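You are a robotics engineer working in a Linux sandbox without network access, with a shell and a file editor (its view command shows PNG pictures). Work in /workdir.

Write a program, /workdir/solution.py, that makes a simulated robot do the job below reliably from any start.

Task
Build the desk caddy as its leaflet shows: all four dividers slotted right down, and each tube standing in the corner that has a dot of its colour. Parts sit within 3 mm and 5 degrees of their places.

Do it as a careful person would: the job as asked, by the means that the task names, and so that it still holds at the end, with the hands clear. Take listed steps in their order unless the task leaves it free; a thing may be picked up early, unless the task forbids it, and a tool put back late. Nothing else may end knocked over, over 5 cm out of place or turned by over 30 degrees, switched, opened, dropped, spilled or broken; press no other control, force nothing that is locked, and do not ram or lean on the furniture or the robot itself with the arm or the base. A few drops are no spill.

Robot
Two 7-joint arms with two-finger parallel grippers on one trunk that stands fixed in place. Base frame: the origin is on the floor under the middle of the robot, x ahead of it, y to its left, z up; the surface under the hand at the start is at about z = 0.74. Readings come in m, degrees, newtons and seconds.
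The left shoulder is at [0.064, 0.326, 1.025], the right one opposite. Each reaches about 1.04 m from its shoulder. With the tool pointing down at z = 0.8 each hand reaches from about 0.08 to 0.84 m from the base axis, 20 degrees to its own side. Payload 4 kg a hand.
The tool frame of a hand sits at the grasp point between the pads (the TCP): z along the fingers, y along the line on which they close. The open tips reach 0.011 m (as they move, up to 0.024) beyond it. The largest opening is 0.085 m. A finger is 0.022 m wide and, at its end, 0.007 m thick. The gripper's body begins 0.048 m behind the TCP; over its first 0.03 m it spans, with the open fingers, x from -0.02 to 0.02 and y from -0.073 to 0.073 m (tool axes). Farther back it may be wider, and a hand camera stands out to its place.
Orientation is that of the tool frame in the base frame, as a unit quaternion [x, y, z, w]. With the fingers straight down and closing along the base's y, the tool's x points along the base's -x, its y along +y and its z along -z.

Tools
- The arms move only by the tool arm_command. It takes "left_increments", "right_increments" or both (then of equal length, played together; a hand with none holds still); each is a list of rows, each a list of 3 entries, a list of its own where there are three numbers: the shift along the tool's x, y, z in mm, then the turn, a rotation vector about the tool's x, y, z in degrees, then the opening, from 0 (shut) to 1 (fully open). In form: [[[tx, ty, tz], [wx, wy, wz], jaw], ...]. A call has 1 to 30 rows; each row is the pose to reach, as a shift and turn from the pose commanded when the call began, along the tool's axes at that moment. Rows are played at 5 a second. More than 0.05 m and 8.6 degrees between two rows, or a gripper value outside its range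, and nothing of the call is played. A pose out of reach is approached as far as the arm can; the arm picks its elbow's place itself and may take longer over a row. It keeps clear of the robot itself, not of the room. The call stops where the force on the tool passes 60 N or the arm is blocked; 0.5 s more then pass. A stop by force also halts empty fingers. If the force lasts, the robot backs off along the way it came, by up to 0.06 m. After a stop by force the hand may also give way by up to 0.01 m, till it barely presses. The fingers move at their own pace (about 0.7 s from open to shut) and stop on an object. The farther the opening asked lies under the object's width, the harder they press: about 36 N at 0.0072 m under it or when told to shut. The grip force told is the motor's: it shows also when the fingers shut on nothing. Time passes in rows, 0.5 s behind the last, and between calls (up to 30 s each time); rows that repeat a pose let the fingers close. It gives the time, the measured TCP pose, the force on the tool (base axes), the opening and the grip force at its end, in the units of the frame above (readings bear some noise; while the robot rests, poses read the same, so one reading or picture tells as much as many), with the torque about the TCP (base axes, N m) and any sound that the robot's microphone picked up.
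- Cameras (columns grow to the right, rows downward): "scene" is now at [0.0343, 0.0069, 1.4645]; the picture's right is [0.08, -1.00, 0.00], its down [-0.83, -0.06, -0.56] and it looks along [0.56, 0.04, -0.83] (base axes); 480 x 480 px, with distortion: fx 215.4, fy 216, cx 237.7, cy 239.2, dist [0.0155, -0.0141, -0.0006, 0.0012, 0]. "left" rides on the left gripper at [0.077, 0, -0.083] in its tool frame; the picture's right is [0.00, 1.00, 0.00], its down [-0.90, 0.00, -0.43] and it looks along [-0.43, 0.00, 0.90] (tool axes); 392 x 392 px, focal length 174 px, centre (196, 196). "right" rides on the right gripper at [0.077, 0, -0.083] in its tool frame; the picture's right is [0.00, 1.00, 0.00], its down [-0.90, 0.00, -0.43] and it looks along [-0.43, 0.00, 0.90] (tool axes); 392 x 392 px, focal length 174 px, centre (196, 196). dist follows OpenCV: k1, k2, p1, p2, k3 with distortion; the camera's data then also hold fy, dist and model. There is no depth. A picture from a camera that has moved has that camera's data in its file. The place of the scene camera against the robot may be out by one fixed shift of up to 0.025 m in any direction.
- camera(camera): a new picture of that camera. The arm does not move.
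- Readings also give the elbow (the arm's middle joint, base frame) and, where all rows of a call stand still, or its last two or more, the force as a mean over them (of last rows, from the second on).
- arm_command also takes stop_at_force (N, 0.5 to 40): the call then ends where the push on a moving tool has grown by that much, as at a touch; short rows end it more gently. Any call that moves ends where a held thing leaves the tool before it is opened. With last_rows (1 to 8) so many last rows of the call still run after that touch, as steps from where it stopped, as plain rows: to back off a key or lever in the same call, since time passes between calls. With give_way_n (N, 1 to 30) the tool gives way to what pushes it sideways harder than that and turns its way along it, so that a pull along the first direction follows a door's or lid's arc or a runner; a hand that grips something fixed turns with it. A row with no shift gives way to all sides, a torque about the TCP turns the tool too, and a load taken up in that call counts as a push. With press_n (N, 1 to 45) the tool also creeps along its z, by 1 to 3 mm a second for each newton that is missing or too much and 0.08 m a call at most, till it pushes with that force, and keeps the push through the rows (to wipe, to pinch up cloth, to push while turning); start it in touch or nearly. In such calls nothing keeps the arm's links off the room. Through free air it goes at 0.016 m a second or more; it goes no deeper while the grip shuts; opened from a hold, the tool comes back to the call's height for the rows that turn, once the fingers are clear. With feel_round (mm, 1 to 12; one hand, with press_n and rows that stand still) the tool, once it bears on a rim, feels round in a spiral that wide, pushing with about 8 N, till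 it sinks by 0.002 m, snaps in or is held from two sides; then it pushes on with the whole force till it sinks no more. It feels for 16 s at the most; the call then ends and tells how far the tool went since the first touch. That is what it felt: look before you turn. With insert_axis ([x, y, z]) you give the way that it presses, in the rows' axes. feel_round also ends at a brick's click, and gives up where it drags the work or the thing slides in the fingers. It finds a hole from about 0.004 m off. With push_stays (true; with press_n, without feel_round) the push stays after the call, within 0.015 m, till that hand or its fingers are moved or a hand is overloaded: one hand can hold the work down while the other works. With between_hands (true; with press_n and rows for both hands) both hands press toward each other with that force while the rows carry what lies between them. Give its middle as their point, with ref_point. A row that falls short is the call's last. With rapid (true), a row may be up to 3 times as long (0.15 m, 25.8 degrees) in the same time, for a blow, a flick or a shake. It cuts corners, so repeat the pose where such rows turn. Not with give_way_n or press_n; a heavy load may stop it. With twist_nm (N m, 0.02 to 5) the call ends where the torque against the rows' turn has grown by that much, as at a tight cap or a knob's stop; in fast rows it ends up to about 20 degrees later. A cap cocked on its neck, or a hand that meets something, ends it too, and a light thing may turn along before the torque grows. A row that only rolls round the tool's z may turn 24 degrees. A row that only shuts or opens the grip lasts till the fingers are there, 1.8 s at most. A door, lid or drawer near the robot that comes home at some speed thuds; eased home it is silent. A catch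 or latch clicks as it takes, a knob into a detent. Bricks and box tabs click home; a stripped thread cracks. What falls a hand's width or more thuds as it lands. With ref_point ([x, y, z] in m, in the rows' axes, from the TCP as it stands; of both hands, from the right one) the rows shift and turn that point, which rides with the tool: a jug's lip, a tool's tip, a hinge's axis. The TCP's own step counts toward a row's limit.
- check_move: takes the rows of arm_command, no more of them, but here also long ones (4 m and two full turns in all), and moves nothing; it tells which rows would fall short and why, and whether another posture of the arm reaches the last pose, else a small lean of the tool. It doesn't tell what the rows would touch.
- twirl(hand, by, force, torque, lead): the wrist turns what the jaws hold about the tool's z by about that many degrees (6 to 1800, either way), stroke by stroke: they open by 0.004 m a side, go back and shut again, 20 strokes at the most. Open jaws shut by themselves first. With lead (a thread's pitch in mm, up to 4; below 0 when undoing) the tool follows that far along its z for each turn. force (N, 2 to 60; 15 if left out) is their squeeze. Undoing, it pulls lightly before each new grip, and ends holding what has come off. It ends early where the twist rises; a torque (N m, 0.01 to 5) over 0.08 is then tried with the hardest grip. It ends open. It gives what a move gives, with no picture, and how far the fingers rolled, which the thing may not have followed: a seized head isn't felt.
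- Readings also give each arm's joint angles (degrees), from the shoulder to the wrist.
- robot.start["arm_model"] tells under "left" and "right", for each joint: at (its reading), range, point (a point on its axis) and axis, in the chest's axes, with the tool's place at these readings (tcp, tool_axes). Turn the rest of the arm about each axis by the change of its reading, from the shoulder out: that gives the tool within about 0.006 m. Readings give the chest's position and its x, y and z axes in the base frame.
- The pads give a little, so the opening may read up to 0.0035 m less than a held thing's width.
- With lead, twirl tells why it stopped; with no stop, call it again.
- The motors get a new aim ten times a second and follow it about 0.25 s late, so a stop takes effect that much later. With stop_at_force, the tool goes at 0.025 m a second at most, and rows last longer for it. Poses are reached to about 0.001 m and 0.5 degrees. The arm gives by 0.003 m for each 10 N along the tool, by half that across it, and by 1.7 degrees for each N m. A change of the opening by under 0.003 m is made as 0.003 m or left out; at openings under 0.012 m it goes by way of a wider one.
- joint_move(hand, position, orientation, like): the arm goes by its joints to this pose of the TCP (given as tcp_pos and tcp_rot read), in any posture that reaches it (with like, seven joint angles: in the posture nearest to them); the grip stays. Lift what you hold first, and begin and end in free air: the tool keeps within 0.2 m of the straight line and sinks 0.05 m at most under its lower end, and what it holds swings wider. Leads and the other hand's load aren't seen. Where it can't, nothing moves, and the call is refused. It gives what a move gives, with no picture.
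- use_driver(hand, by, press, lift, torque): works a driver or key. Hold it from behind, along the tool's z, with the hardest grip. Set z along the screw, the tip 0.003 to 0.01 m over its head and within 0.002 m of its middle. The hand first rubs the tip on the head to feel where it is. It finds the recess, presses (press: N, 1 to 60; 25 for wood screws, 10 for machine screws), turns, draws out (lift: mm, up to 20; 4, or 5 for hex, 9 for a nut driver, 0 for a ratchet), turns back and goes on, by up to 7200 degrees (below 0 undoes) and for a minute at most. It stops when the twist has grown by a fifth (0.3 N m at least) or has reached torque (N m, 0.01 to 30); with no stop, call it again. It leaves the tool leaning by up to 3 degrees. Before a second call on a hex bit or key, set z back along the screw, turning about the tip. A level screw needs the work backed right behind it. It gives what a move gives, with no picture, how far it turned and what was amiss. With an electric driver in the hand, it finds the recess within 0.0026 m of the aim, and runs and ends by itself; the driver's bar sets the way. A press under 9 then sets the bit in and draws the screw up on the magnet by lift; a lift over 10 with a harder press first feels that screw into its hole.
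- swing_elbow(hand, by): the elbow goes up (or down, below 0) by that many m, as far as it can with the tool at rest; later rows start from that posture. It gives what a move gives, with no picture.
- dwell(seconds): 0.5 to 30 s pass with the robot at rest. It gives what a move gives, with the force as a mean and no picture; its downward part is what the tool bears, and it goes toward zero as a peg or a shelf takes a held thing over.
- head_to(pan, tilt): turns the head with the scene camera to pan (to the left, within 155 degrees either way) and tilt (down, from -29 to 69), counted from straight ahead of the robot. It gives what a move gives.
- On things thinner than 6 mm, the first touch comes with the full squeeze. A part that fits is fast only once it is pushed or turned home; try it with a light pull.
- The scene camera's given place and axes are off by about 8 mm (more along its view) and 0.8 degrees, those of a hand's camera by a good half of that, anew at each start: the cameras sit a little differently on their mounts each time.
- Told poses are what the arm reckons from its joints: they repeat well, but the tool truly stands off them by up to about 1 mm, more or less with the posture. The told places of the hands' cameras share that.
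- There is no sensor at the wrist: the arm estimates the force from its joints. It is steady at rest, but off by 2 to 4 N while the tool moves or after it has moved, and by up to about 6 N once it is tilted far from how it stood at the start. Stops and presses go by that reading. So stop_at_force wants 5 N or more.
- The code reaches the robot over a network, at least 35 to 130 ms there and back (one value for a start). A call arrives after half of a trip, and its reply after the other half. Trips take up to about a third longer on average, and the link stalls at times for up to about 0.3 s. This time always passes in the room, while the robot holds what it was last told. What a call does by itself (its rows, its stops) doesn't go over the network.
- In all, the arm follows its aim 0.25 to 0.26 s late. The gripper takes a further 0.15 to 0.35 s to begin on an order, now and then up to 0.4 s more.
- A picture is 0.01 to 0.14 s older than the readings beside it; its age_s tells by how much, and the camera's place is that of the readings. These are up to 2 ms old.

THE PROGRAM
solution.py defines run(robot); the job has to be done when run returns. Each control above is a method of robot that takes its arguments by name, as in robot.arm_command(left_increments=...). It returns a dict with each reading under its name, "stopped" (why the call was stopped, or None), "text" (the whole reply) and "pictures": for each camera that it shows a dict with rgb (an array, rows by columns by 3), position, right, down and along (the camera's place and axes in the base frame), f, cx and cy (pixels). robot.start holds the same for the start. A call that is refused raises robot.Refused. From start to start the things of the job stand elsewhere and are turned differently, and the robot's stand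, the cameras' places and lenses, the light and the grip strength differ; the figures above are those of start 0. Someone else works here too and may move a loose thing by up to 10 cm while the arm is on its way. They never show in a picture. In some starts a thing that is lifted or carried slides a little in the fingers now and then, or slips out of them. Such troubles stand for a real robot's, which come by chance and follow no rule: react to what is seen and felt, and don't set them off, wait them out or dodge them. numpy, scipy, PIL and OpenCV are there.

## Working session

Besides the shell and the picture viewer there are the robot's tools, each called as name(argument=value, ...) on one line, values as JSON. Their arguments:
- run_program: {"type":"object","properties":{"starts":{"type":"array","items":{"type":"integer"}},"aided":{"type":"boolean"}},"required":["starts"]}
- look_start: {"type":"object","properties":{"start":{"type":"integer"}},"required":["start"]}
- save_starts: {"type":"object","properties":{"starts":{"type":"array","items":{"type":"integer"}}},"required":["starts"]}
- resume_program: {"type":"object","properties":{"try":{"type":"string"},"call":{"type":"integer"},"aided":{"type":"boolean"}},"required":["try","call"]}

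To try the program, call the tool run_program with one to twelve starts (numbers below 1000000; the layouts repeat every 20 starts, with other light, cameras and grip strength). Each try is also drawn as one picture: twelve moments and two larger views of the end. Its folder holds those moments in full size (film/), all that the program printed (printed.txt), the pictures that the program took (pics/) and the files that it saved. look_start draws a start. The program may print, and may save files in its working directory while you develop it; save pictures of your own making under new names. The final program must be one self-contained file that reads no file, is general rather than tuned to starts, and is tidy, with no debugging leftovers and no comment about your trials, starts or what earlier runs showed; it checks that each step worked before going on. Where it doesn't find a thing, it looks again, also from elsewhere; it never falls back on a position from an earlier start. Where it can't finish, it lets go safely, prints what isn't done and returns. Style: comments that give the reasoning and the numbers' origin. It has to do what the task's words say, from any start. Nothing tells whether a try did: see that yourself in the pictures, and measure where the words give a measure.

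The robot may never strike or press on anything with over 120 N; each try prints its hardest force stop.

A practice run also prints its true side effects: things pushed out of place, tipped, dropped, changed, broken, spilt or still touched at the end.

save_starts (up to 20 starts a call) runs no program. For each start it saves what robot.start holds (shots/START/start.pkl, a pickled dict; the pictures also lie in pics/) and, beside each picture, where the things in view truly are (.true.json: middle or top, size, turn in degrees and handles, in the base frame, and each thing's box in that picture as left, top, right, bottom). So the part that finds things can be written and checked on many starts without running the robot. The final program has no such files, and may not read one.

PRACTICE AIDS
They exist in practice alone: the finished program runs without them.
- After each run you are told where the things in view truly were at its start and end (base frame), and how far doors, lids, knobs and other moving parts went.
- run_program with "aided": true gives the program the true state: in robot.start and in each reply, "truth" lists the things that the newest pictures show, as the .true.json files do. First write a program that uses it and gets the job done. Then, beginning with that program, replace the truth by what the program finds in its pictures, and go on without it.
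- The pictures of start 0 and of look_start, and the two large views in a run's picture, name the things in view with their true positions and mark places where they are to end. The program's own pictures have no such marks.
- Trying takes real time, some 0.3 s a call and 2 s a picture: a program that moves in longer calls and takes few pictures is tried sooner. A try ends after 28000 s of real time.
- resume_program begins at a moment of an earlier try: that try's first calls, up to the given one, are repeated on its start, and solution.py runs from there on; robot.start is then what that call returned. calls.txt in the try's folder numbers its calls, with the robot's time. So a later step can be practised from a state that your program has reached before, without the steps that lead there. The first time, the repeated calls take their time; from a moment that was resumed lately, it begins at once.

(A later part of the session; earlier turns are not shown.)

View /tmp/a.png

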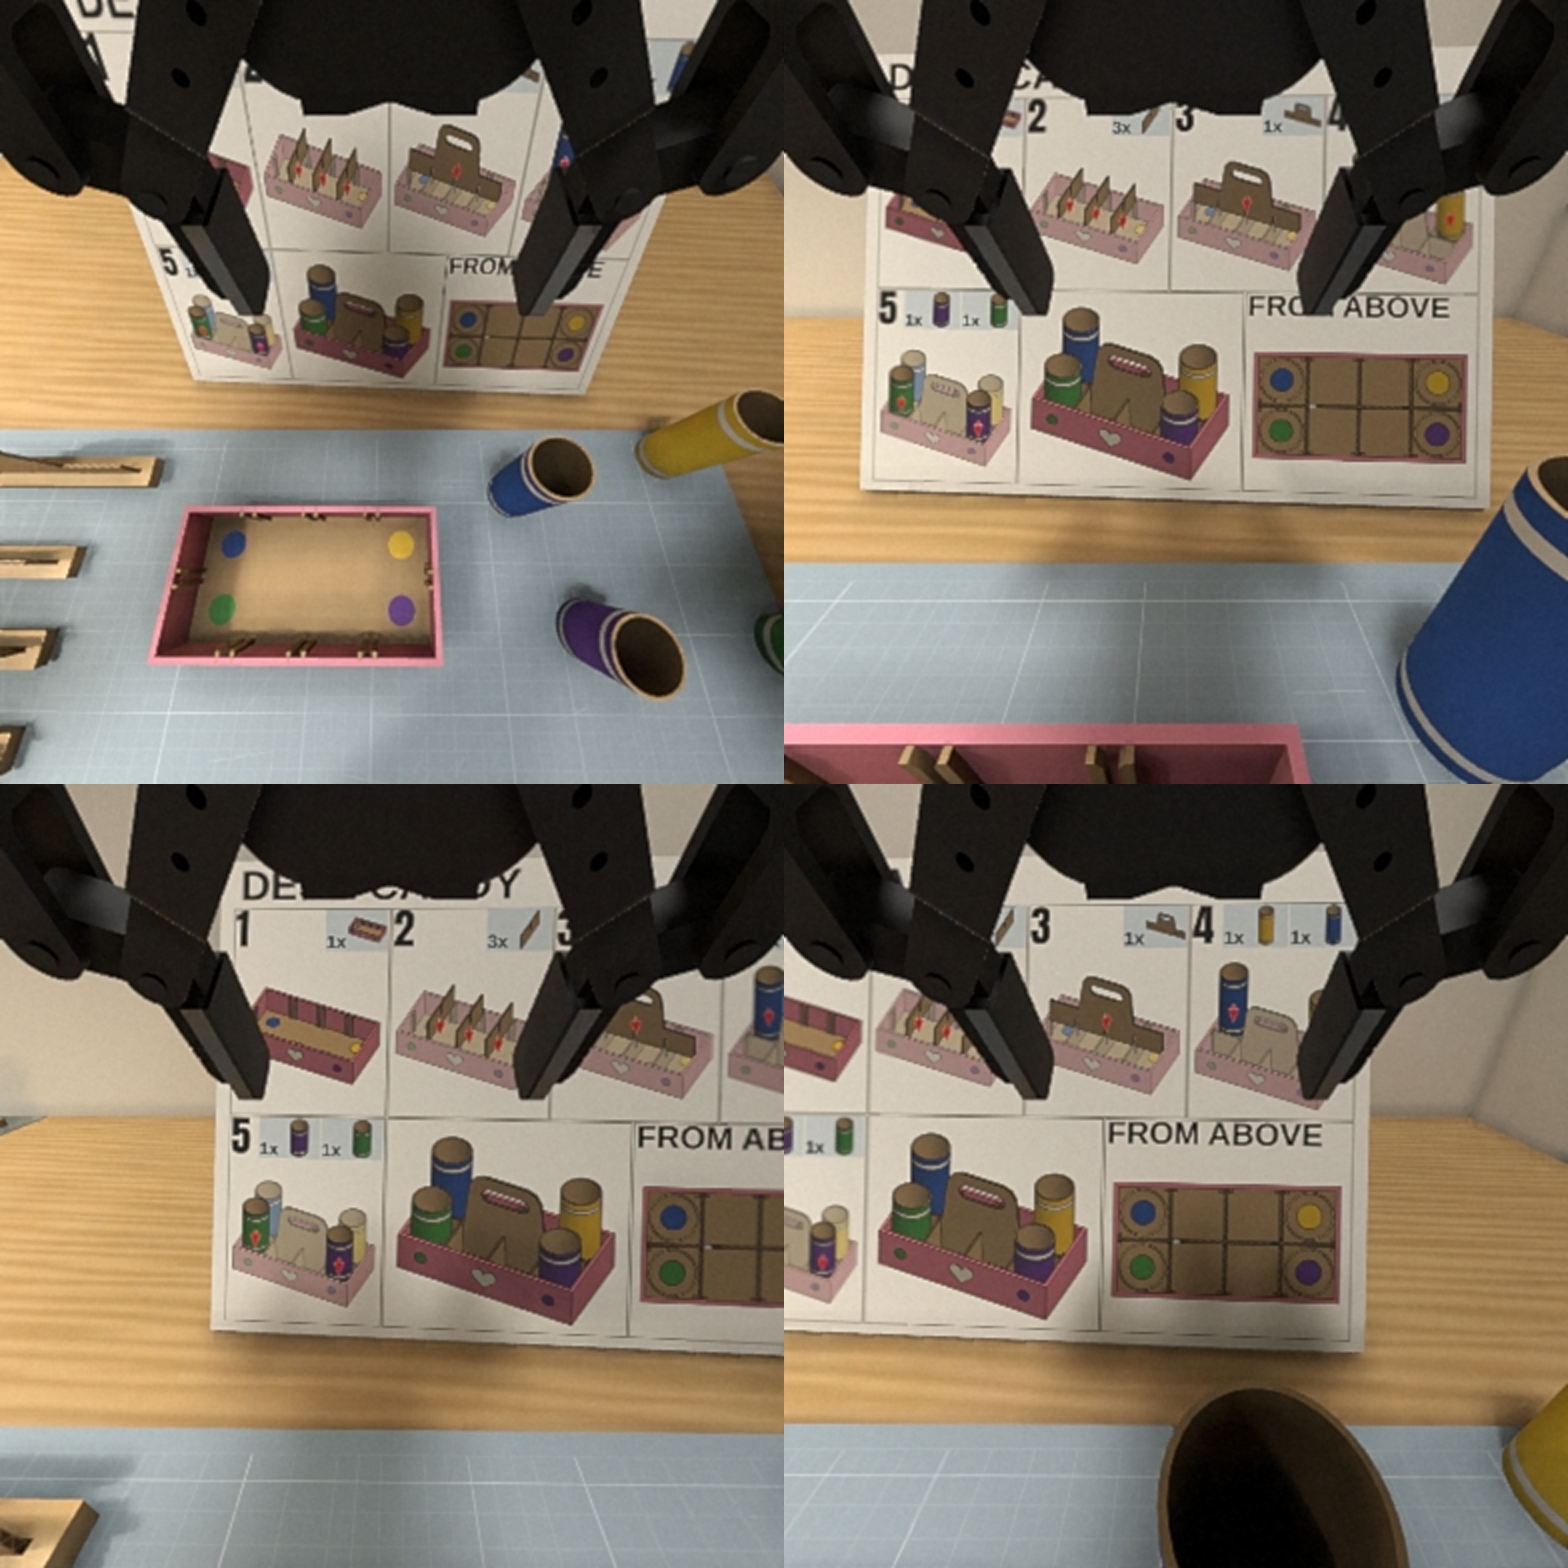

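View /tmp/b.png

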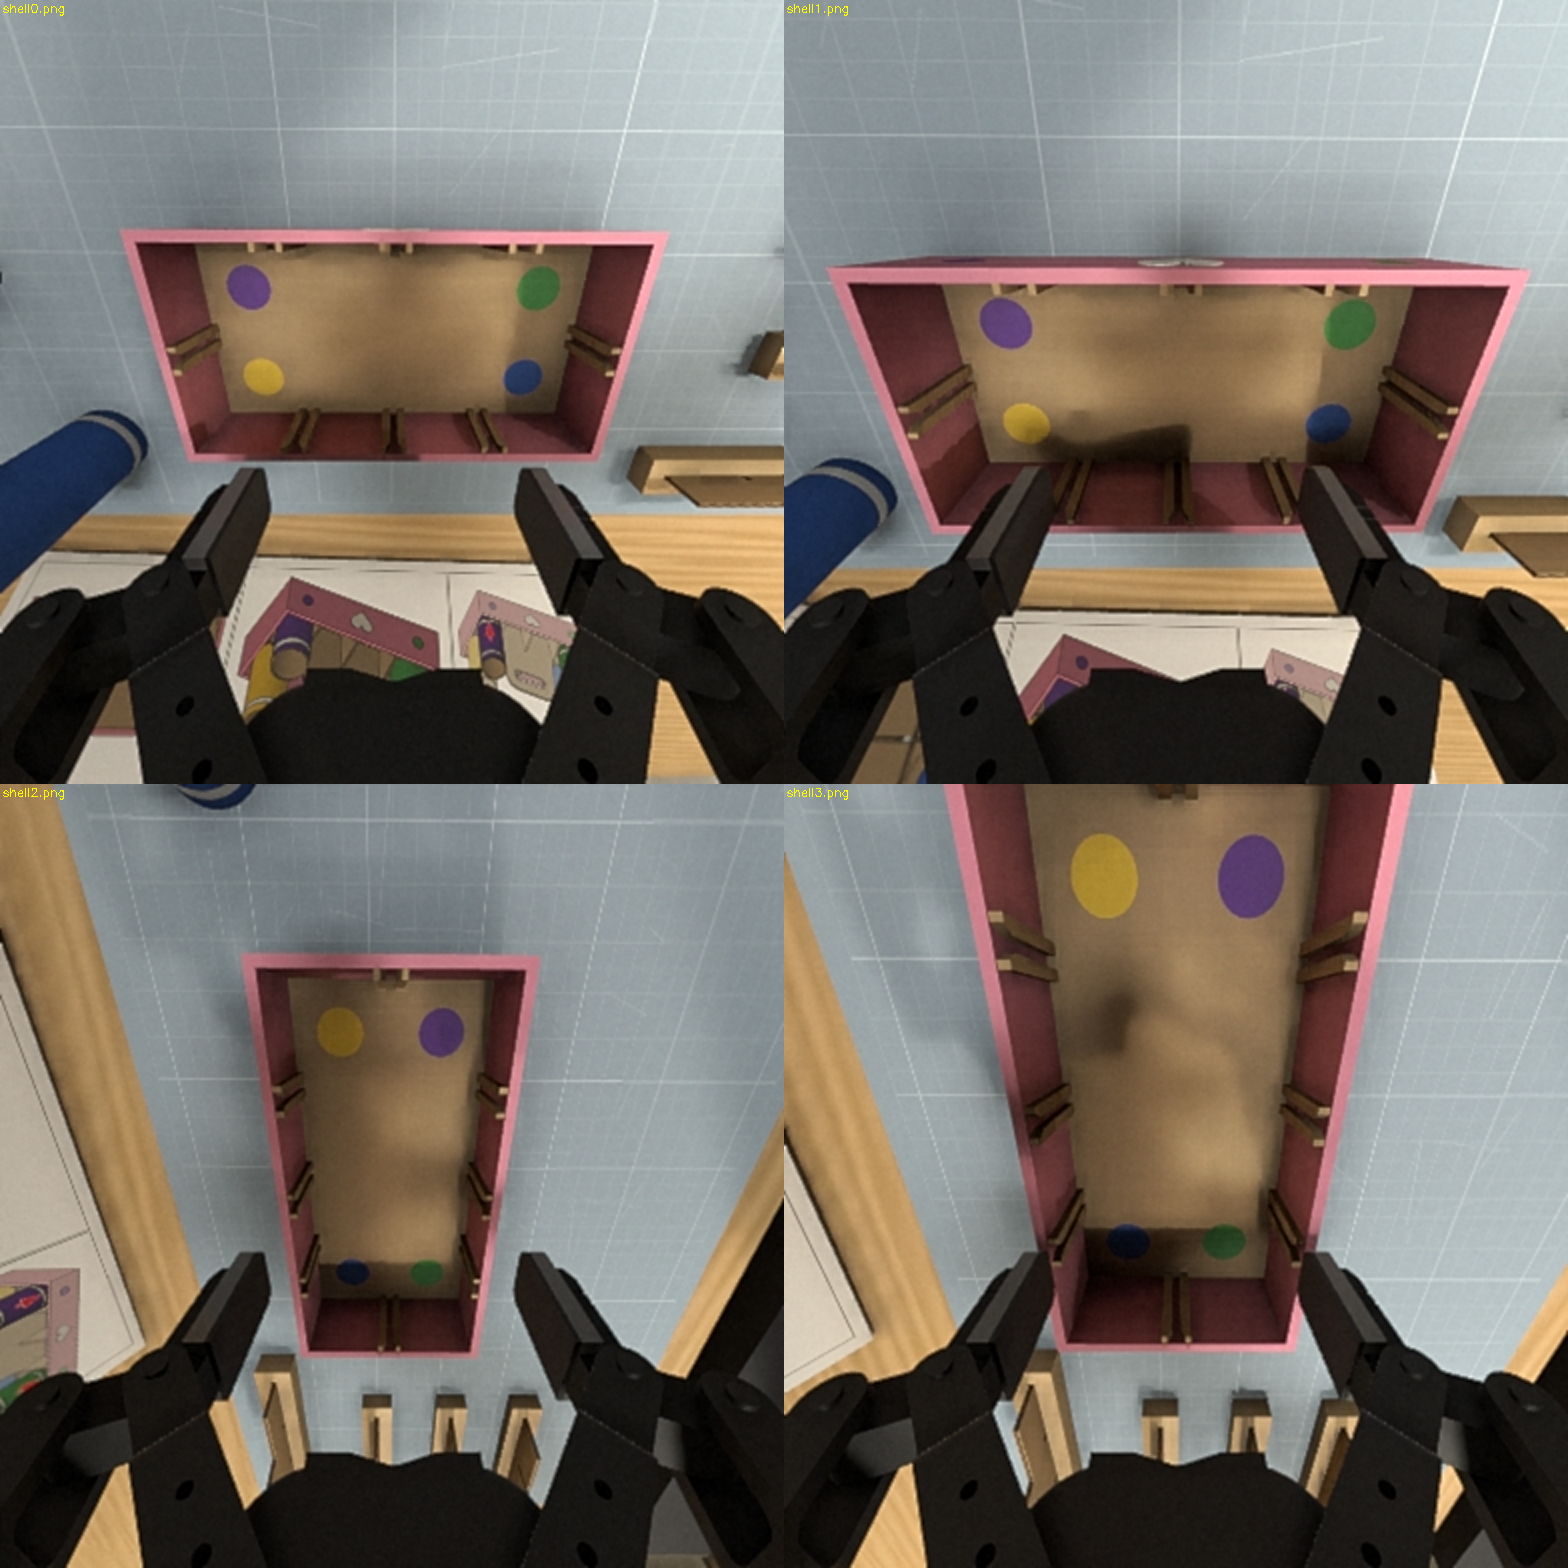

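View /tmp/c.png

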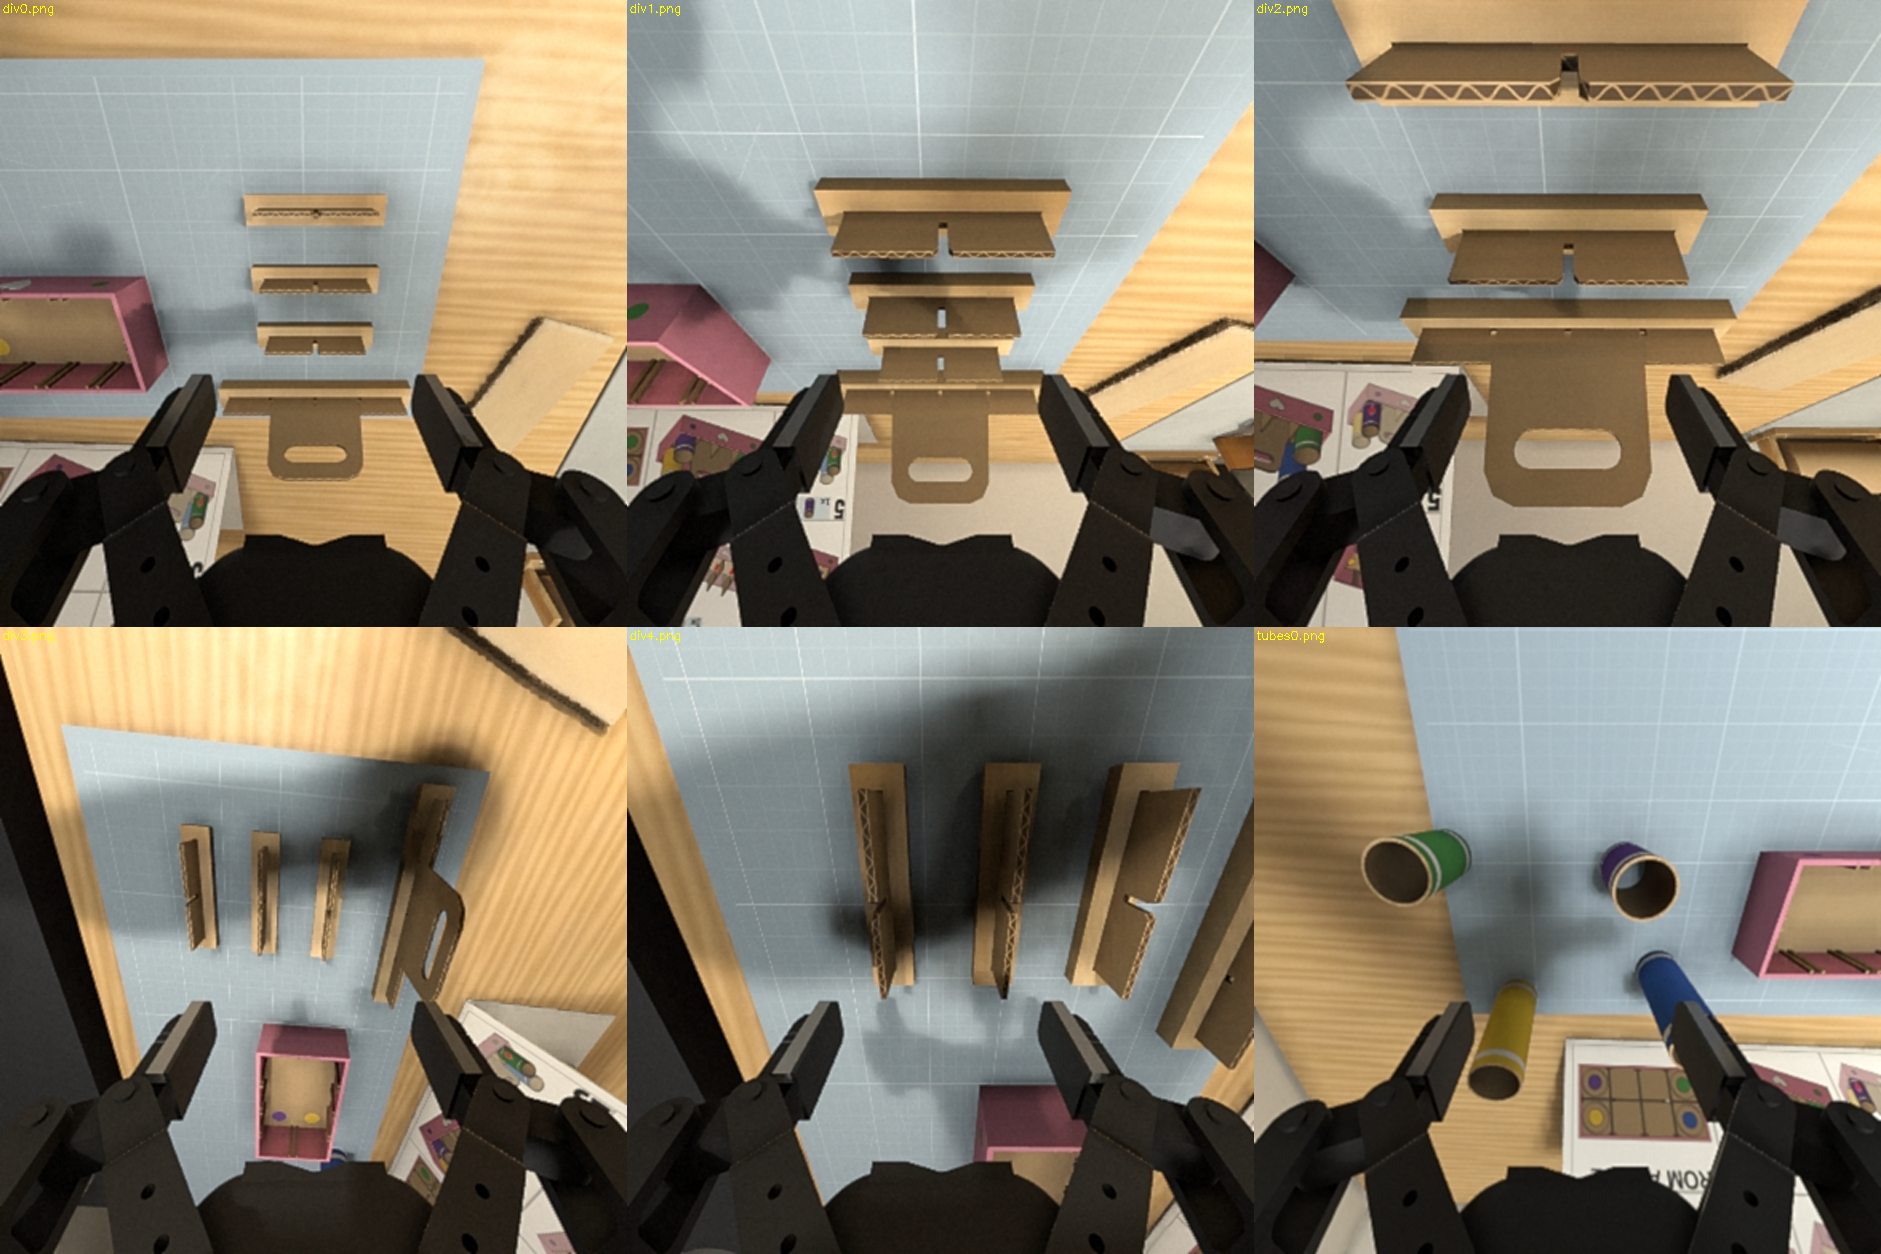

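```bash
cd /workdir; head -c 1500 runs/003_start4/calls.txt; echo; python3 - <<'EOF'
import pickle, numpy as np
np.set_printoptions(precision=4,suppress=True,linewidth=200)
for s in range(20):
    d=pickle.load(open(f'shots/{s}/start.pkl','rb'))
    p=d['pictures']
    print(s, d['left_tcp_pos'], d['left_joint angles'], d['right_tcp_pos'], d['right_joint angles'], p['left']['f'],p['right']['f'],p['scene']['f'], 'dist' in p['left'], p['left']['cx'], p['scene']['position'])
r=pickle.load(open('runs/003_start4/shell0.pkl','rb'))
print(r['text'],r['taken'],{a:(b if a!='rgb' else b.shape) for a,b in r['pictures']['left'].items()}, r['truth'][0])
EOF
```

```text
1 1.2 s arm_command
2 3.0 s arm_command
3 3.1 s camera
4 5.1 s arm_command
5 5.2 s camera
6 6.6 s arm_command
7 6.6 s camera
8 8.2 s arm_command
9 8.2 s camera
10 10.1 s arm_command
11 11.3 s arm_command
12 11.3 s camera
13 12.2 s arm_command
14 12.3 s camera
15 15.2 s arm_command
16 15.3 s camera
17 16.2 s arm_command
18 16.2 s camera
19 19.2 s arm_command
20 21.3 s arm_command
21 21.4 s camera
22 24.6 s arm_command
23 24.6 s camera
24 25.8 s arm_command
25 25.8 s camera
26 28.2 s arm_command
27 31.4 s arm_command
28 31.4 s camera
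29 32.4 s arm_command
30 33.5 s arm_command
31 33.5 s camera
32 35.1 s arm_command
33 35.1 s camera

0 [0.4676, 0.2781, 1.0847] [136.6, -44.1, 79.5, 85.3, 44.1, 100.6, 129.1] [0.4451, -0.1178, 1.0614] [4.0, 22.0, -36.9, 80.9, 13.2, 81.5, 139.2] 174.0 174.0 215.4 False 196.0 [0.0343 0.0069 1.4645]
1 [0.4951, 0.3846, 1.056] [33.7, 25.9, 63.8, 84.4, -23.2, 84.0, -149.8] [0.5297, -0.1203, 0.9994] [4.9, 34.2, -34.2, 73.9, 18.9, 77.5, 141.6] 174.0 174.0 207.8 False 196.0 [0.0365 0.0118 1.4671]
2 [0.4944, 0.4318, 1.0411] [25.2, 26.6, 60.2, 85.1, -23.1, 81.6, -144.3] [0.5284, -0.129, 1.0086] [3.5, 33.2, -34.8, 73.8, 18.7, 78.5, 142.4] 174.0 174.0 233.3 False 196.0 [0.0485 0.0084 1.4813]
3 [0.4535, 0.4328, 1.1002] [5.4, 13.1, 26.7, 82.5, -5.9, 85.7, -158.9] [0.4546, -0.0667, 1.0189] [19.3, 25.8, -22.3, 80.4, 9.7, 75.7, 138.1] 174.0 174.0 212.7 False 196.0 [0.0338 0.0212 1.4662]
4 [0.5332, 0.1072, 1.0009] [8.5, 34.5, -30.4, 71.8, 17.1, 78.1, 142.1] [0.472, -0.2698, 1.0561] [-37.6, 34.3, -79.0, 85.6, 33.7, 87.5, 139.1] 174.0 174.0 249.9 False 196.0 [ 0.0301 -0.0119  1.4609]
5 [0.4247, 0.3392, 1.0628] [-57.4, 32.4, -90.2, 93.3, 32.5, 87.3, 145.5] [0.4574, -0.0451, 0.9951] [22.3, 28.5, -21.2, 80.4, 10.4, 73.0, 135.8] 174.0 174.0 250.4 False 196.0 [0.0309 0.0129 1.4618]
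6 [0.4098, 0.2085, 1.0925] [-35.5, 26.8, -83.8, 87.7, 26.7, 89.2, 131.9] [0.505, -0.2012, 1.0335] [-14.2, 29.6, -49.8, 80.2, 22.5, 80.3, 144.5] 174.0 174.0 240.0 False 196.0 [ 0.0467 -0.0012  1.4786]
7 [0.4329, 0.1556, 1.0807] [8.4, 15.2, -22.1, 83.5, 5.7, 82.3, 149.4] [0.3946, -0.2358, 1.1023] [-43.1, 16.5, -76.1, 89.7, 16.1, 86.3, 146.5] 174.0 174.0 241.8 False 196.0 [ 0.0244 -0.0163  1.4566]
8 [0.4877, 0.2414, 1.0521] [-19.4, 24.1, -46.9, 82.8, 17.5, 80.5, 152.1] [0.515, -0.1737, 1.033] [-8.4, 31.5, -47.2, 76.5, 22.8, 81.6, 142.3] 174.0 174.0 210.9 False 196.0 [ 0.0447 -0.0037  1.476 ]
9 [0.4774, 0.4065, 1.0187] [15.3, 18.9, 35.5, 91.8, -11.4, 72.9, -157.9] [0.3747, -0.0299, 1.0111] [40.0, 19.2, -4.8, 89.7, 1.7, 71.2, 135.0] 174.0 174.0 211.5 False 196.0 [0.0487 0.0244 1.4854]
10 [0.4187, 0.1898, 1.0679] [-5.9, 13.3, -34.4, 89.8, 7.6, 79.3, 150.9] [0.4249, -0.1766, 1.1051] [-12.8, 16.6, -48.5, 81.8, 12.4, 87.0, 144.9] 174.0 174.0 210.2 False 196.0 [ 0.0423 -0.01    1.4735]
11 [0.4779, 0.3213, 1.054] [-44.3, 33.8, -77.5, 85.6, 33.0, 86.5, 147.0] [0.5269, -0.1289, 1.0185] [1.4, 33.8, -39.4, 72.6, 20.8, 80.6, 141.0] 174.0 174.0 241.1 False 196.0 [0.0395 0.0133 1.4707]
12 [0.4384, 0.1392, 1.0642] [-2.8, 20.8, -42.6, 83.4, 14.1, 81.3, 140.1] [0.475, -0.2637, 1.059] [-35.8, 33.7, -77.2, 84.4, 32.8, 87.6, 139.6] 174.0 174.0 209.0 False 196.0 [ 0.049  -0.0023  1.4818]
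13 [0.4429, 0.1218, 1.0957] [8.1, 19.5, -29.9, 76.3, 9.5, 86.7, 142.9] [0.4936, -0.2265, 1.0398] [-23.7, 31.2, -61.8, 82.5, 27.5, 82.5, 141.9] 174.0 174.0 217.3 False 196.0 [ 0.0289 -0.001   1.4591]
14 [0.5228, 0.254, 1.0163] [-29.0, 42.1, -74.4, 81.0, 40.4, 86.4, 136.7] [0.5269, -0.1313, 1.011] [0.8, 33.9, -39.6, 74.0, 21.1, 79.3, 140.8] 174.0 174.0 232.1 False 196.0 [0.039  0.0049 1.4692]
15 [0.5201, 0.438, 0.9948] [15.9, 29.1, 46.6, 85.6, -21.5, 74.7, -147.2] [0.3742, -0.0402, 1.0199] [37.0, 18.1, -7.6, 89.9, 2.5, 72.2, 135.1] 174.0 174.0 210.3 False 196.0 [0.0482 0.0302 1.4871]
16 [0.4626, 0.2858, 1.1015] [-25.6, 17.2, -44.0, 80.8, 11.8, 86.6, 162.1] [0.4361, -0.1459, 1.0598] [-3.4, 19.8, -41.5, 85.1, 13.3, 80.0, 141.1] 174.0 174.0 232.2 False 196.0 [ 0.0364 -0.0036  1.4664]
17 [0.5048, 0.2013, 0.9977] [-8.5, 28.2, -38.3, 85.1, 17.9, 72.9, 148.2] [0.4296, -0.1649, 1.0581] [-8.1, 18.4, -44.0, 87.7, 12.9, 79.1, 143.1] 174.0 174.0 228.5 False 196.0 [0.0535 0.0009 1.4887]
18 [0.4891, 0.3916, 1.0055] [20.2, 21.7, 40.5, 91.9, -14.7, 71.9, -156.9] [0.4459, -0.1133, 1.0662] [9.5, 20.9, -29.1, 79.9, 10.1, 81.8, 141.6] 174.0 174.0 254.5 False 196.0 [0.0367 0.0152 1.468 ]
19 [0.4902, 0.3908, 1.0802] [31.8, 23.5, 61.3, 81.4, -20.5, 87.0, -151.5] [0.5295, -0.1203, 1.0159] [2.9, 34.6, -38.8, 71.7, 21.1, 80.8, 140.3] 174.0 174.0 233.0 False 196.0 [0.0489 0.0076 1.482 ]
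taken  {'position': array([ 0.4052, -0.0569,  0.933 ]), 'right': array([-0.0021,  1.    ,  0.0042]), 'down': array([ 0.9021, -0.    ,  0.4317]), 'along': array([ 0.4317,  0.0047, -0.9021]), 'f': 174.0, 'cx': 196.0, 'cy': 196.0, 'age_s': 0.043, 'rgb': (392, 392, 3)} {'name': 'short divider', 'centre': [0.462, 0.204, 0.769], 'size': [0.092, 0.003, 0.041], 'yaw': -90.0, 'tilt': 0, 'foot_top_z': [0.749, 0.79]}
```

View /workdir/runs/003_start4/film.png

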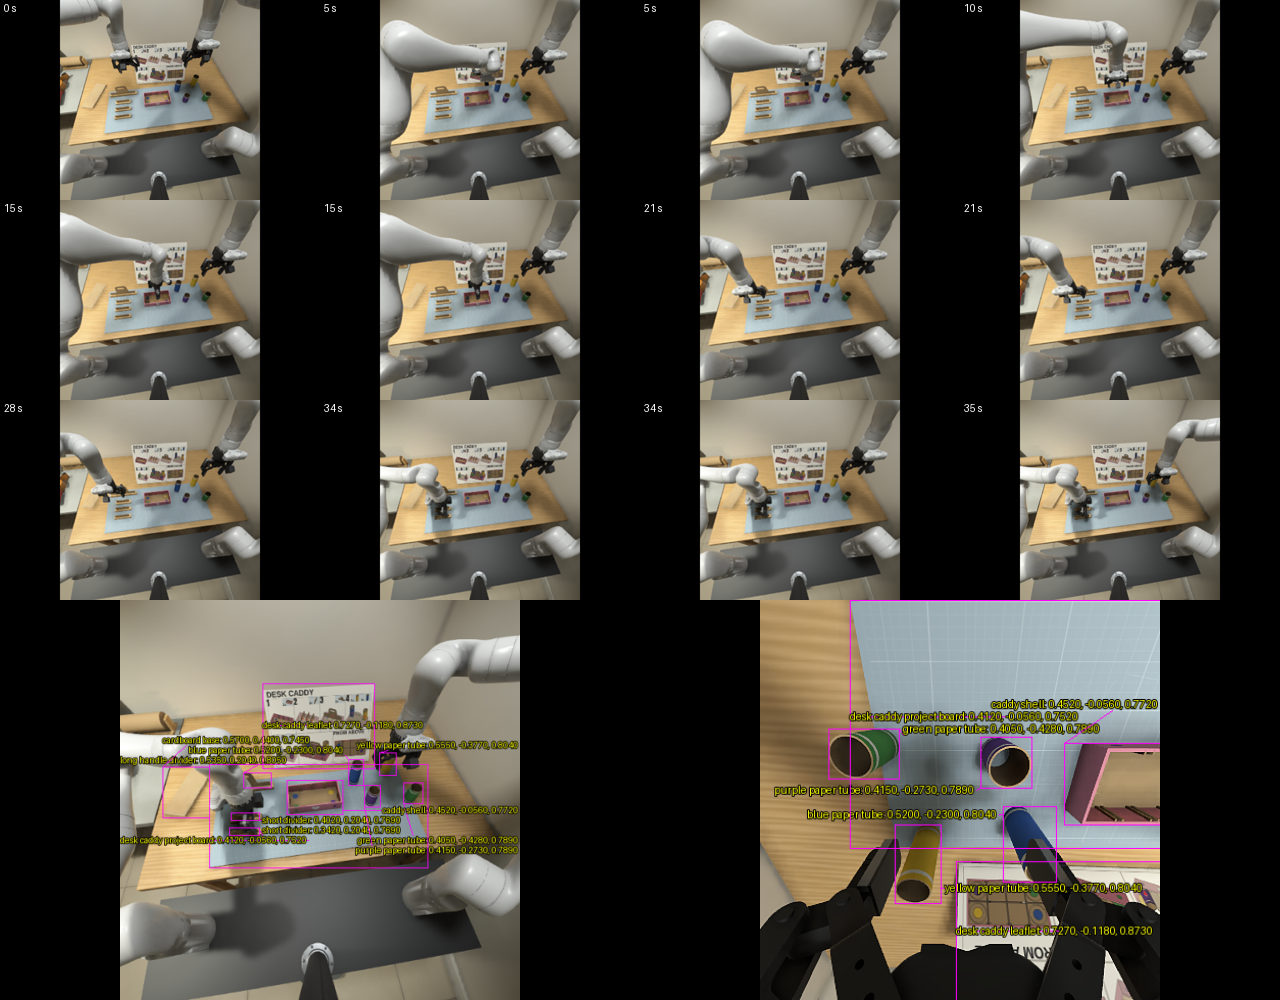

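```bash
cd /workdir; cat > dev/kin.py <<'EOF'
import numpy as np
from scipy.spatial.transform import Rotation as Rot
def rotv(v):
    a=np.linalg.norm(v)
    if a<1e-12: return np.eye(3)
    k=np.asarray(v)/a; K=np.array([[0,-k[2],k[1]],[k[2],0,-k[0]],[-k[1],k[0],0]])
    return np.eye(3)+np.sin(a)*K+(1-np.cos(a))*K@K
class Kin:
    def __init__(s, start, h):
        m=start['arm_model'][h]; s.q0=np.radians(m['at']); s.rng=np.radians(m['range'])
        c=np.array(start['chest position']); A=np.array(start['chest axes']).T
        s.pt=np.array(m['point'])@A.T+c; s.ax=np.array(m['axis'])@A.T; s.ax/=np.linalg.norm(s.ax,axis=1)[:,None]
        s.p0=A@np.array(m['tcp'])+c; s.R0=A@np.array(m['tool_axes']).T
    def fk(s,q):
        R=np.eye(3); t=np.zeros(3); P=[];Ax=[]
        for i in range(7):
            P.append(R@s.pt[i]+t); Ax.append(R@s.ax[i])
            Q=rotv(s.ax[i]*(q[i]-s.q0[i])); t=t+R@(s.pt[i]-Q@s.pt[i]); R=R@Q
        return R@s.p0+t, R@s.R0, np.array(P), np.array(Ax)
EOF
python3 - <<'EOF'
import pickle, numpy as np, sys
sys.path.insert(0,'dev')
from kin import *
np.set_printoptions(precision=4,suppress=True,linewidth=200)
d=pickle.load(open('shots/0/start.pkl','rb'))
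for h in ['left','right']:
    k=Kin(d,h)
    p,R,P,A=k.fk(np.zeros(7)); print(h,p,R); print(P); print(A)
    for s in [1,4,9]:
        e=pickle.load(open(f'shots/{s}/start.pkl','rb'))
        p,R,P,A=k.fk(np.radians(e[h+'_joint angles'])); print(p-e[h+'_tcp_pos'], P[3]-e[h+'_elbow'])
EOF
```

```text
left [0.0598 0.3285 2.0695] [[-1.      0.0001 -0.0001]
 [-0.0001 -1.      0.    ]
 [-0.0001  0.      1.    ]]
[[0.0598 0.3299 0.8965]
 [0.0598 0.3353 1.0249]
 [0.0598 0.3417 1.2353]
 [0.0598 0.3352 1.4457]
 [0.0598 0.3288 1.6541]
 [0.0598 0.3287 1.76  ]
 [0.0598 0.3285 1.9275]]
[[ 0.      0.     -1.    ]
 [ 0.      1.      0.    ]
 [-0.      0.      1.    ]
 [-0.0001  1.     -0.    ]
 [-0.      0.      1.    ]
 [-0.0001  1.      0.    ]
 [-0.0001  0.      1.    ]]
[ 0.0001 -0.0003  0.0001] [-0.0002 -0.0005  0.    ]
[-0.0004  0.     -0.    ] [-0.      0.0003  0.0006]
[-0.0001 -0.0006  0.0002] [-0.0007 -0.0008 -0.0002]
right [ 0.0599 -0.3288  2.0696] [[-1.      0.0001  0.0001]
 [-0.0001 -1.     -0.    ]
 [ 0.0001 -0.      1.    ]]
[[ 0.0598 -0.3301  0.8965]
 [ 0.0598 -0.3355  1.0249]
 [ 0.0598 -0.3419  1.2353]
 [ 0.0598 -0.3355  1.4456]
 [ 0.0598 -0.3291  1.6541]
 [ 0.0599 -0.3289  1.7601]
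 [ 0.0599 -0.3288  1.9275]]
[[ 0.      0.      1.    ]
 [-0.      1.      0.    ]
 [-0.0001 -0.     -1.    ]
 [ 0.      1.      0.    ]
 [-0.      0.     -1.    ]
 [-0.0001  1.      0.    ]
 [-0.0001  0.     -1.    ]]
[-0.0003 -0.0003 -0.0004] [ 0.      0.0005 -0.0002]
[-0.0006 -0.0008  0.0001] [-0.0011  0.      0.    ]
[-0.0004 -0.0005  0.0005] [-0.0002 -0.0007  0.0005]
```

```bash
cd /workdir; cat > dev/geo1.py <<'EOF'
import pickle, numpy as np, cv2, sys
from scipy.ndimage import map_coordinates
from scipy.optimize import least_squares
sys.path.insert(0,'dev')
from kin import rotv
np.set_printoptions(precision=3,suppress=True,linewidth=200)
def load(f,c='left'):
    p=pickle.load(open(f,'rb'))['pictures'][c]
    return dict(rgb=p['rgb'].astype(np.float32),pos=p['position'],R=np.array([p['right'],p['down'],p['along']]).T,f=p['f'])
def cam(v,x):
    return v['pos']+v['R']@x[:3], v['R']@rotv(x[3:6])
def proj(v,x,P,df=0):
    c,R=cam(v,x); q=(P-c)@R
    return q[...,:2]/q[...,2:]*(v['f']+df)+195.5
if __name__=='__main__':
    v=load('runs/003_start4/shell0.pkl')
    print(v['rgb'][112:126,150].astype(int).tolist())
    print(v['rgb'][150,66:80].astype(int).tolist())
    print(v['rgb'][224:236,250].astype(int).tolist())
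    i=cv2.imread('runs/003_start4/shell1.png')
    a=cv2.resize(i[125:275,10:200],None,fx=5,fy=5,interpolation=cv2.INTER_CUBIC)
    i=cv2.imread('runs/003_start4/shell3.png')
    b=cv2.resize(i[0:150,70:200],None,fx=5,fy=5,interpolation=cv2.INTER_CUBIC)
    cv2.imwrite('/tmp/a.png',np.hstack([a,b]))
EOF
python3 dev/geo1.py
```

```text
[[122, 128, 131], [121, 117, 119], [145, 115, 120], [213, 152, 160], [225, 147, 158], [224, 142, 153], [227, 143, 155], [231, 149, 161], [226, 155, 163], [141, 89, 92], [52, 21, 18], [52, 32, 20], [91, 75, 56], [97, 81, 59]]
[[122, 132, 135], [123, 134, 137], [125, 131, 135], [139, 129, 133], [167, 131, 138], [189, 128, 139], [197, 125, 137], [199, 124, 136], [199, 127, 138], [174, 111, 118], [111, 57, 60], [91, 43, 44], [97, 50, 50], [98, 50, 51]]
[[38, 18, 6], [48, 23, 11], [86, 48, 42], [150, 97, 97], [167, 105, 109], [160, 102, 107], [149, 111, 113], [145, 132, 131], [134, 137, 135], [130, 136, 137], [131, 137, 136], [130, 137, 135]]
```

View /tmp/a.png

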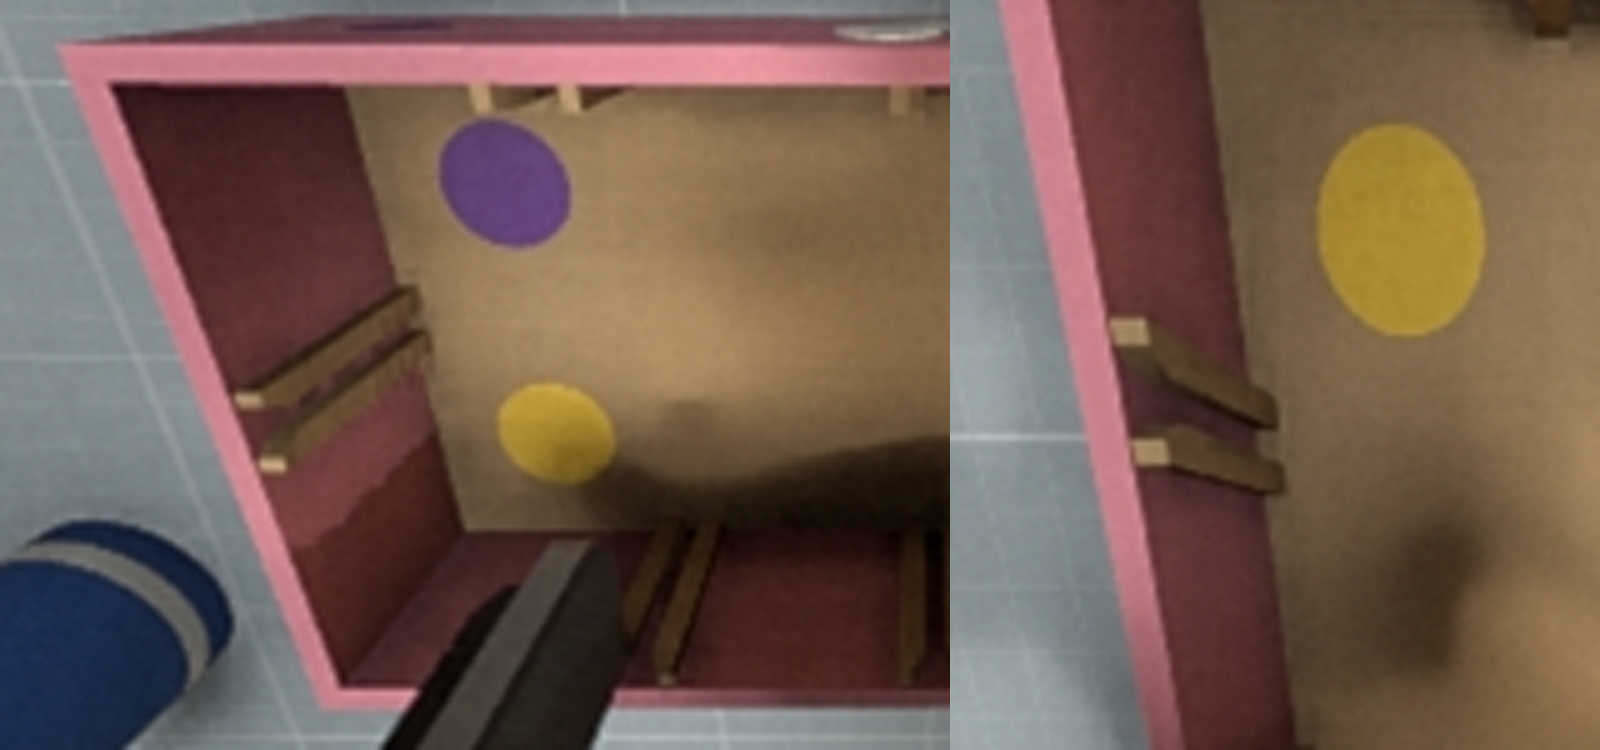

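```bash
cd /workdir; cat > dev/geo2.py <<'EOF'
from geo1 import *
V=[load(f'runs/003_start4/{n}.pkl') for n in ['leaf0','shell0','shell1','shell2','shell3']]
def edges(ch,uv,n,reach,sign):
    s=np.arange(-reach-1,reach+1.01,0.25)
    t=np.stack([-n[:,1],n[:,0]],1)
    prof=0
    for k in (-1,0,1):
        q=uv[:,None]+s[None,:,None]*n[:,None]+k*t[:,None]
        prof=prof+map_coordinates(ch,[q[...,1],q[...,0]],order=1,mode='nearest')/3
    g=(prof[:,4:]-prof[:,:-4])*sign; s=s[2:-2]
    i=np.argmax(g,1); pk=g[np.arange(len(g)),i]
    w=np.clip(g-0.4*pk[:,None],0,None)*(np.abs(s[None]-s[i][:,None])<1.6)
    return (w*s).sum(1)/np.maximum(w.sum(1),1e-9),pk
def model(g):
    L,W,t,dx,dy,dz,dr=g
    P=[];N=[];K=[]
    for off,sg in((0,-1),(t,1)):
        for s in(-1,1):
            for u in np.linspace(-0.09,0.09,40): P.append([s*(W/2-off),u,0]);N.append([s*-sg,0,0]);K.append(0)
            for u in np.linspace(-0.043,0.043,20): P.append([u,s*(L/2-off),0]);N.append([0,s*-sg,0]);K.append(0)
    for k,(sx,sy) in enumerate([(1,1),(1,-1),(-1,1),(-1,-1)]):
        for a in np.linspace(0,2*np.pi,24,endpoint=False):
            P.append([sx*dx+dr*np.cos(a),sy*dy+dr*np.sin(a),-dz]);N.append([np.cos(a),np.sin(a),0]);K.append(k+1)
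    return np.array(P),np.array(N),np.array(K)
CH=[(1,-0.7,0.2),(-1,0,1),(0.3,0.4,-1),(-1,0.7,0),(0,-1,1)]
def world(x):
    P,N,K=model(x[10:17]); R=rotv([0,0,x[9]]); return P@R.T+x[6:9],N@R.T,K
x=np.r_[np.zeros(6),0.452,-0.056,0.795,0,0.198,0.101,0.003,0.024,0.072,0.043,0.01,0]
x0=x.copy()
for reach in (7,4,3,2,1.5,1.5):
    obs=[]
    P,N,K=world(x)
    for v in V:
        uv=proj(v,x,P,x[17]); T=np.cross(N,[0,0,1]); t=proj(v,x,P+T*1e-4,x[17])-uv; t/=np.linalg.norm(t,axis=1)[:,None]
        n=np.stack([-t[:,1],t[:,0]],1); n*=np.sign(((proj(v,x,P+N*1e-4,x[17])-uv)*n).sum(1))[:,None]
        d=np.zeros(len(P));pk=d.copy()
        for k in range(5):
            m=K==k; d[m],pk[m]=edges(v['rgb']@np.array(CH[k],np.float32),uv[m],n[m],reach,-1)
        dark=cv2.dilate((v['rgb'][...,0]<35).astype(np.uint8),np.ones((1,1)))
        ok=(pk>12)&(uv>4).all(1)&(uv<387).all(1)
        obs.append((v,ok,uv+d[:,None]*n,n))
    def res(x):
        P,_,_=world(x)
        r=[((proj(v,x,P[ok],x[17])-q[ok])*n[ok]).sum(1) for v,ok,q,n in obs]
        w=np.r_[[100]*3,[30]*3,0,0,1e5,0,[1e5 if reach>3 else 0]*7,10 if reach>3 else 0.01]
        return np.concatenate(r+[(x-x0)*w])
    s=least_squares(res,x,loss='cauchy',f_scale=max(0.3,reach/4),x_scale=np.r_[[1e-3]*17,1]); x=s.x
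    print(reach,np.median(np.abs(s.fun)),x[:3]*1000,np.degrees(x[3:6]),x[6:9]*1000,np.degrees(x[9]),x[10:17]*1000,x[17])
P,_,_=world(x)
for v,ok,q,n in obs:
    r=((proj(v,x,P[ok],x[17])-q[ok])*n[ok]).sum(1); print(ok.sum(),np.median(np.abs(r)))
np.save('/tmp/x4.npy',x)
def ortho(v,z,x0,x1,y0,y1,res):
    X,Y=np.meshgrid(np.arange(x1,x0,-res),np.arange(y1,y0,-res),indexing='ij')
    uv=proj(v,x,np.stack([X+x[6],Y+x[7],np.full_like(X,z)],-1),x[17]).astype(np.float32)
    return cv2.remap(v['rgb'],uv[...,0],uv[...,1],cv2.INTER_CUBIC)
a=[ortho(V[i],0.795,-0.055,0.055,-0.105,0.105,0.00025) for i in (2,4)]
a=np.vstack(a).clip(0,255).astype(np.uint8)
for y in (-0.048,0,0.048): a[:,int(round((0.105-y)/0.00025))][::4]=255
cv2.imwrite('/tmp/a.png',a[...,::-1])
EOF
python3 dev/geo2.py
```

```text
7 0.33319705069400385 [-0.77  -2.483 -0.944] [ 0.557  0.299 -0.235] [453.179 -54.918 795.   ] 0.2160653215009488 [197.995 101.008   4.311  24.003  72.012  42.994   9.992] 0.018068656656636952
4 0.16965768262909234 [-0.966 -3.006 -1.395] [ 0.456  0.339 -0.252] [453.282 -54.972 795.   ] 0.22433751014546705 [198.    101.46    4.328  24.005  72.847  42.998  10.68 ] 0.00030862389036380526
3 0.13880907032004322 [-1.028 -3.172 -1.769] [ 0.366  0.373 -0.273] [453.261 -54.91  795.   ] 0.2644274438871799 [198.858 101.847   4.359  24.224  72.636  41.765  10.7  ] -0.2579193424902256
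2 0.1333861806197444 [-1.032 -3.165 -1.783] [ 0.368  0.375 -0.277] [453.255 -54.91  795.   ] 0.2693040341719414 [198.864 101.84    4.359  24.218  72.619  41.715  10.705] -0.24665097746023695
1.5 0.1321882477250561 [-1.05  -3.159 -1.795] [ 0.367  0.38  -0.282] [453.258 -54.911 795.   ] 0.2768289159879275 [198.867 101.839   4.359  24.219  72.613  41.69   10.701] -0.23609590442116457
1.5 0.13212665890079217 [-1.049 -3.161 -1.797] [ 0.367  0.38  -0.282] [453.257 -54.911 795.   ] 0.27749578296530114 [198.871 101.841   4.359  24.219  72.612  41.687  10.702] -0.23656025523988064
336 0.13292983899244556
298 0.13713353645519638
277 0.12060347481676853
297 0.12643756358673466
220 0.16185298663333542
```

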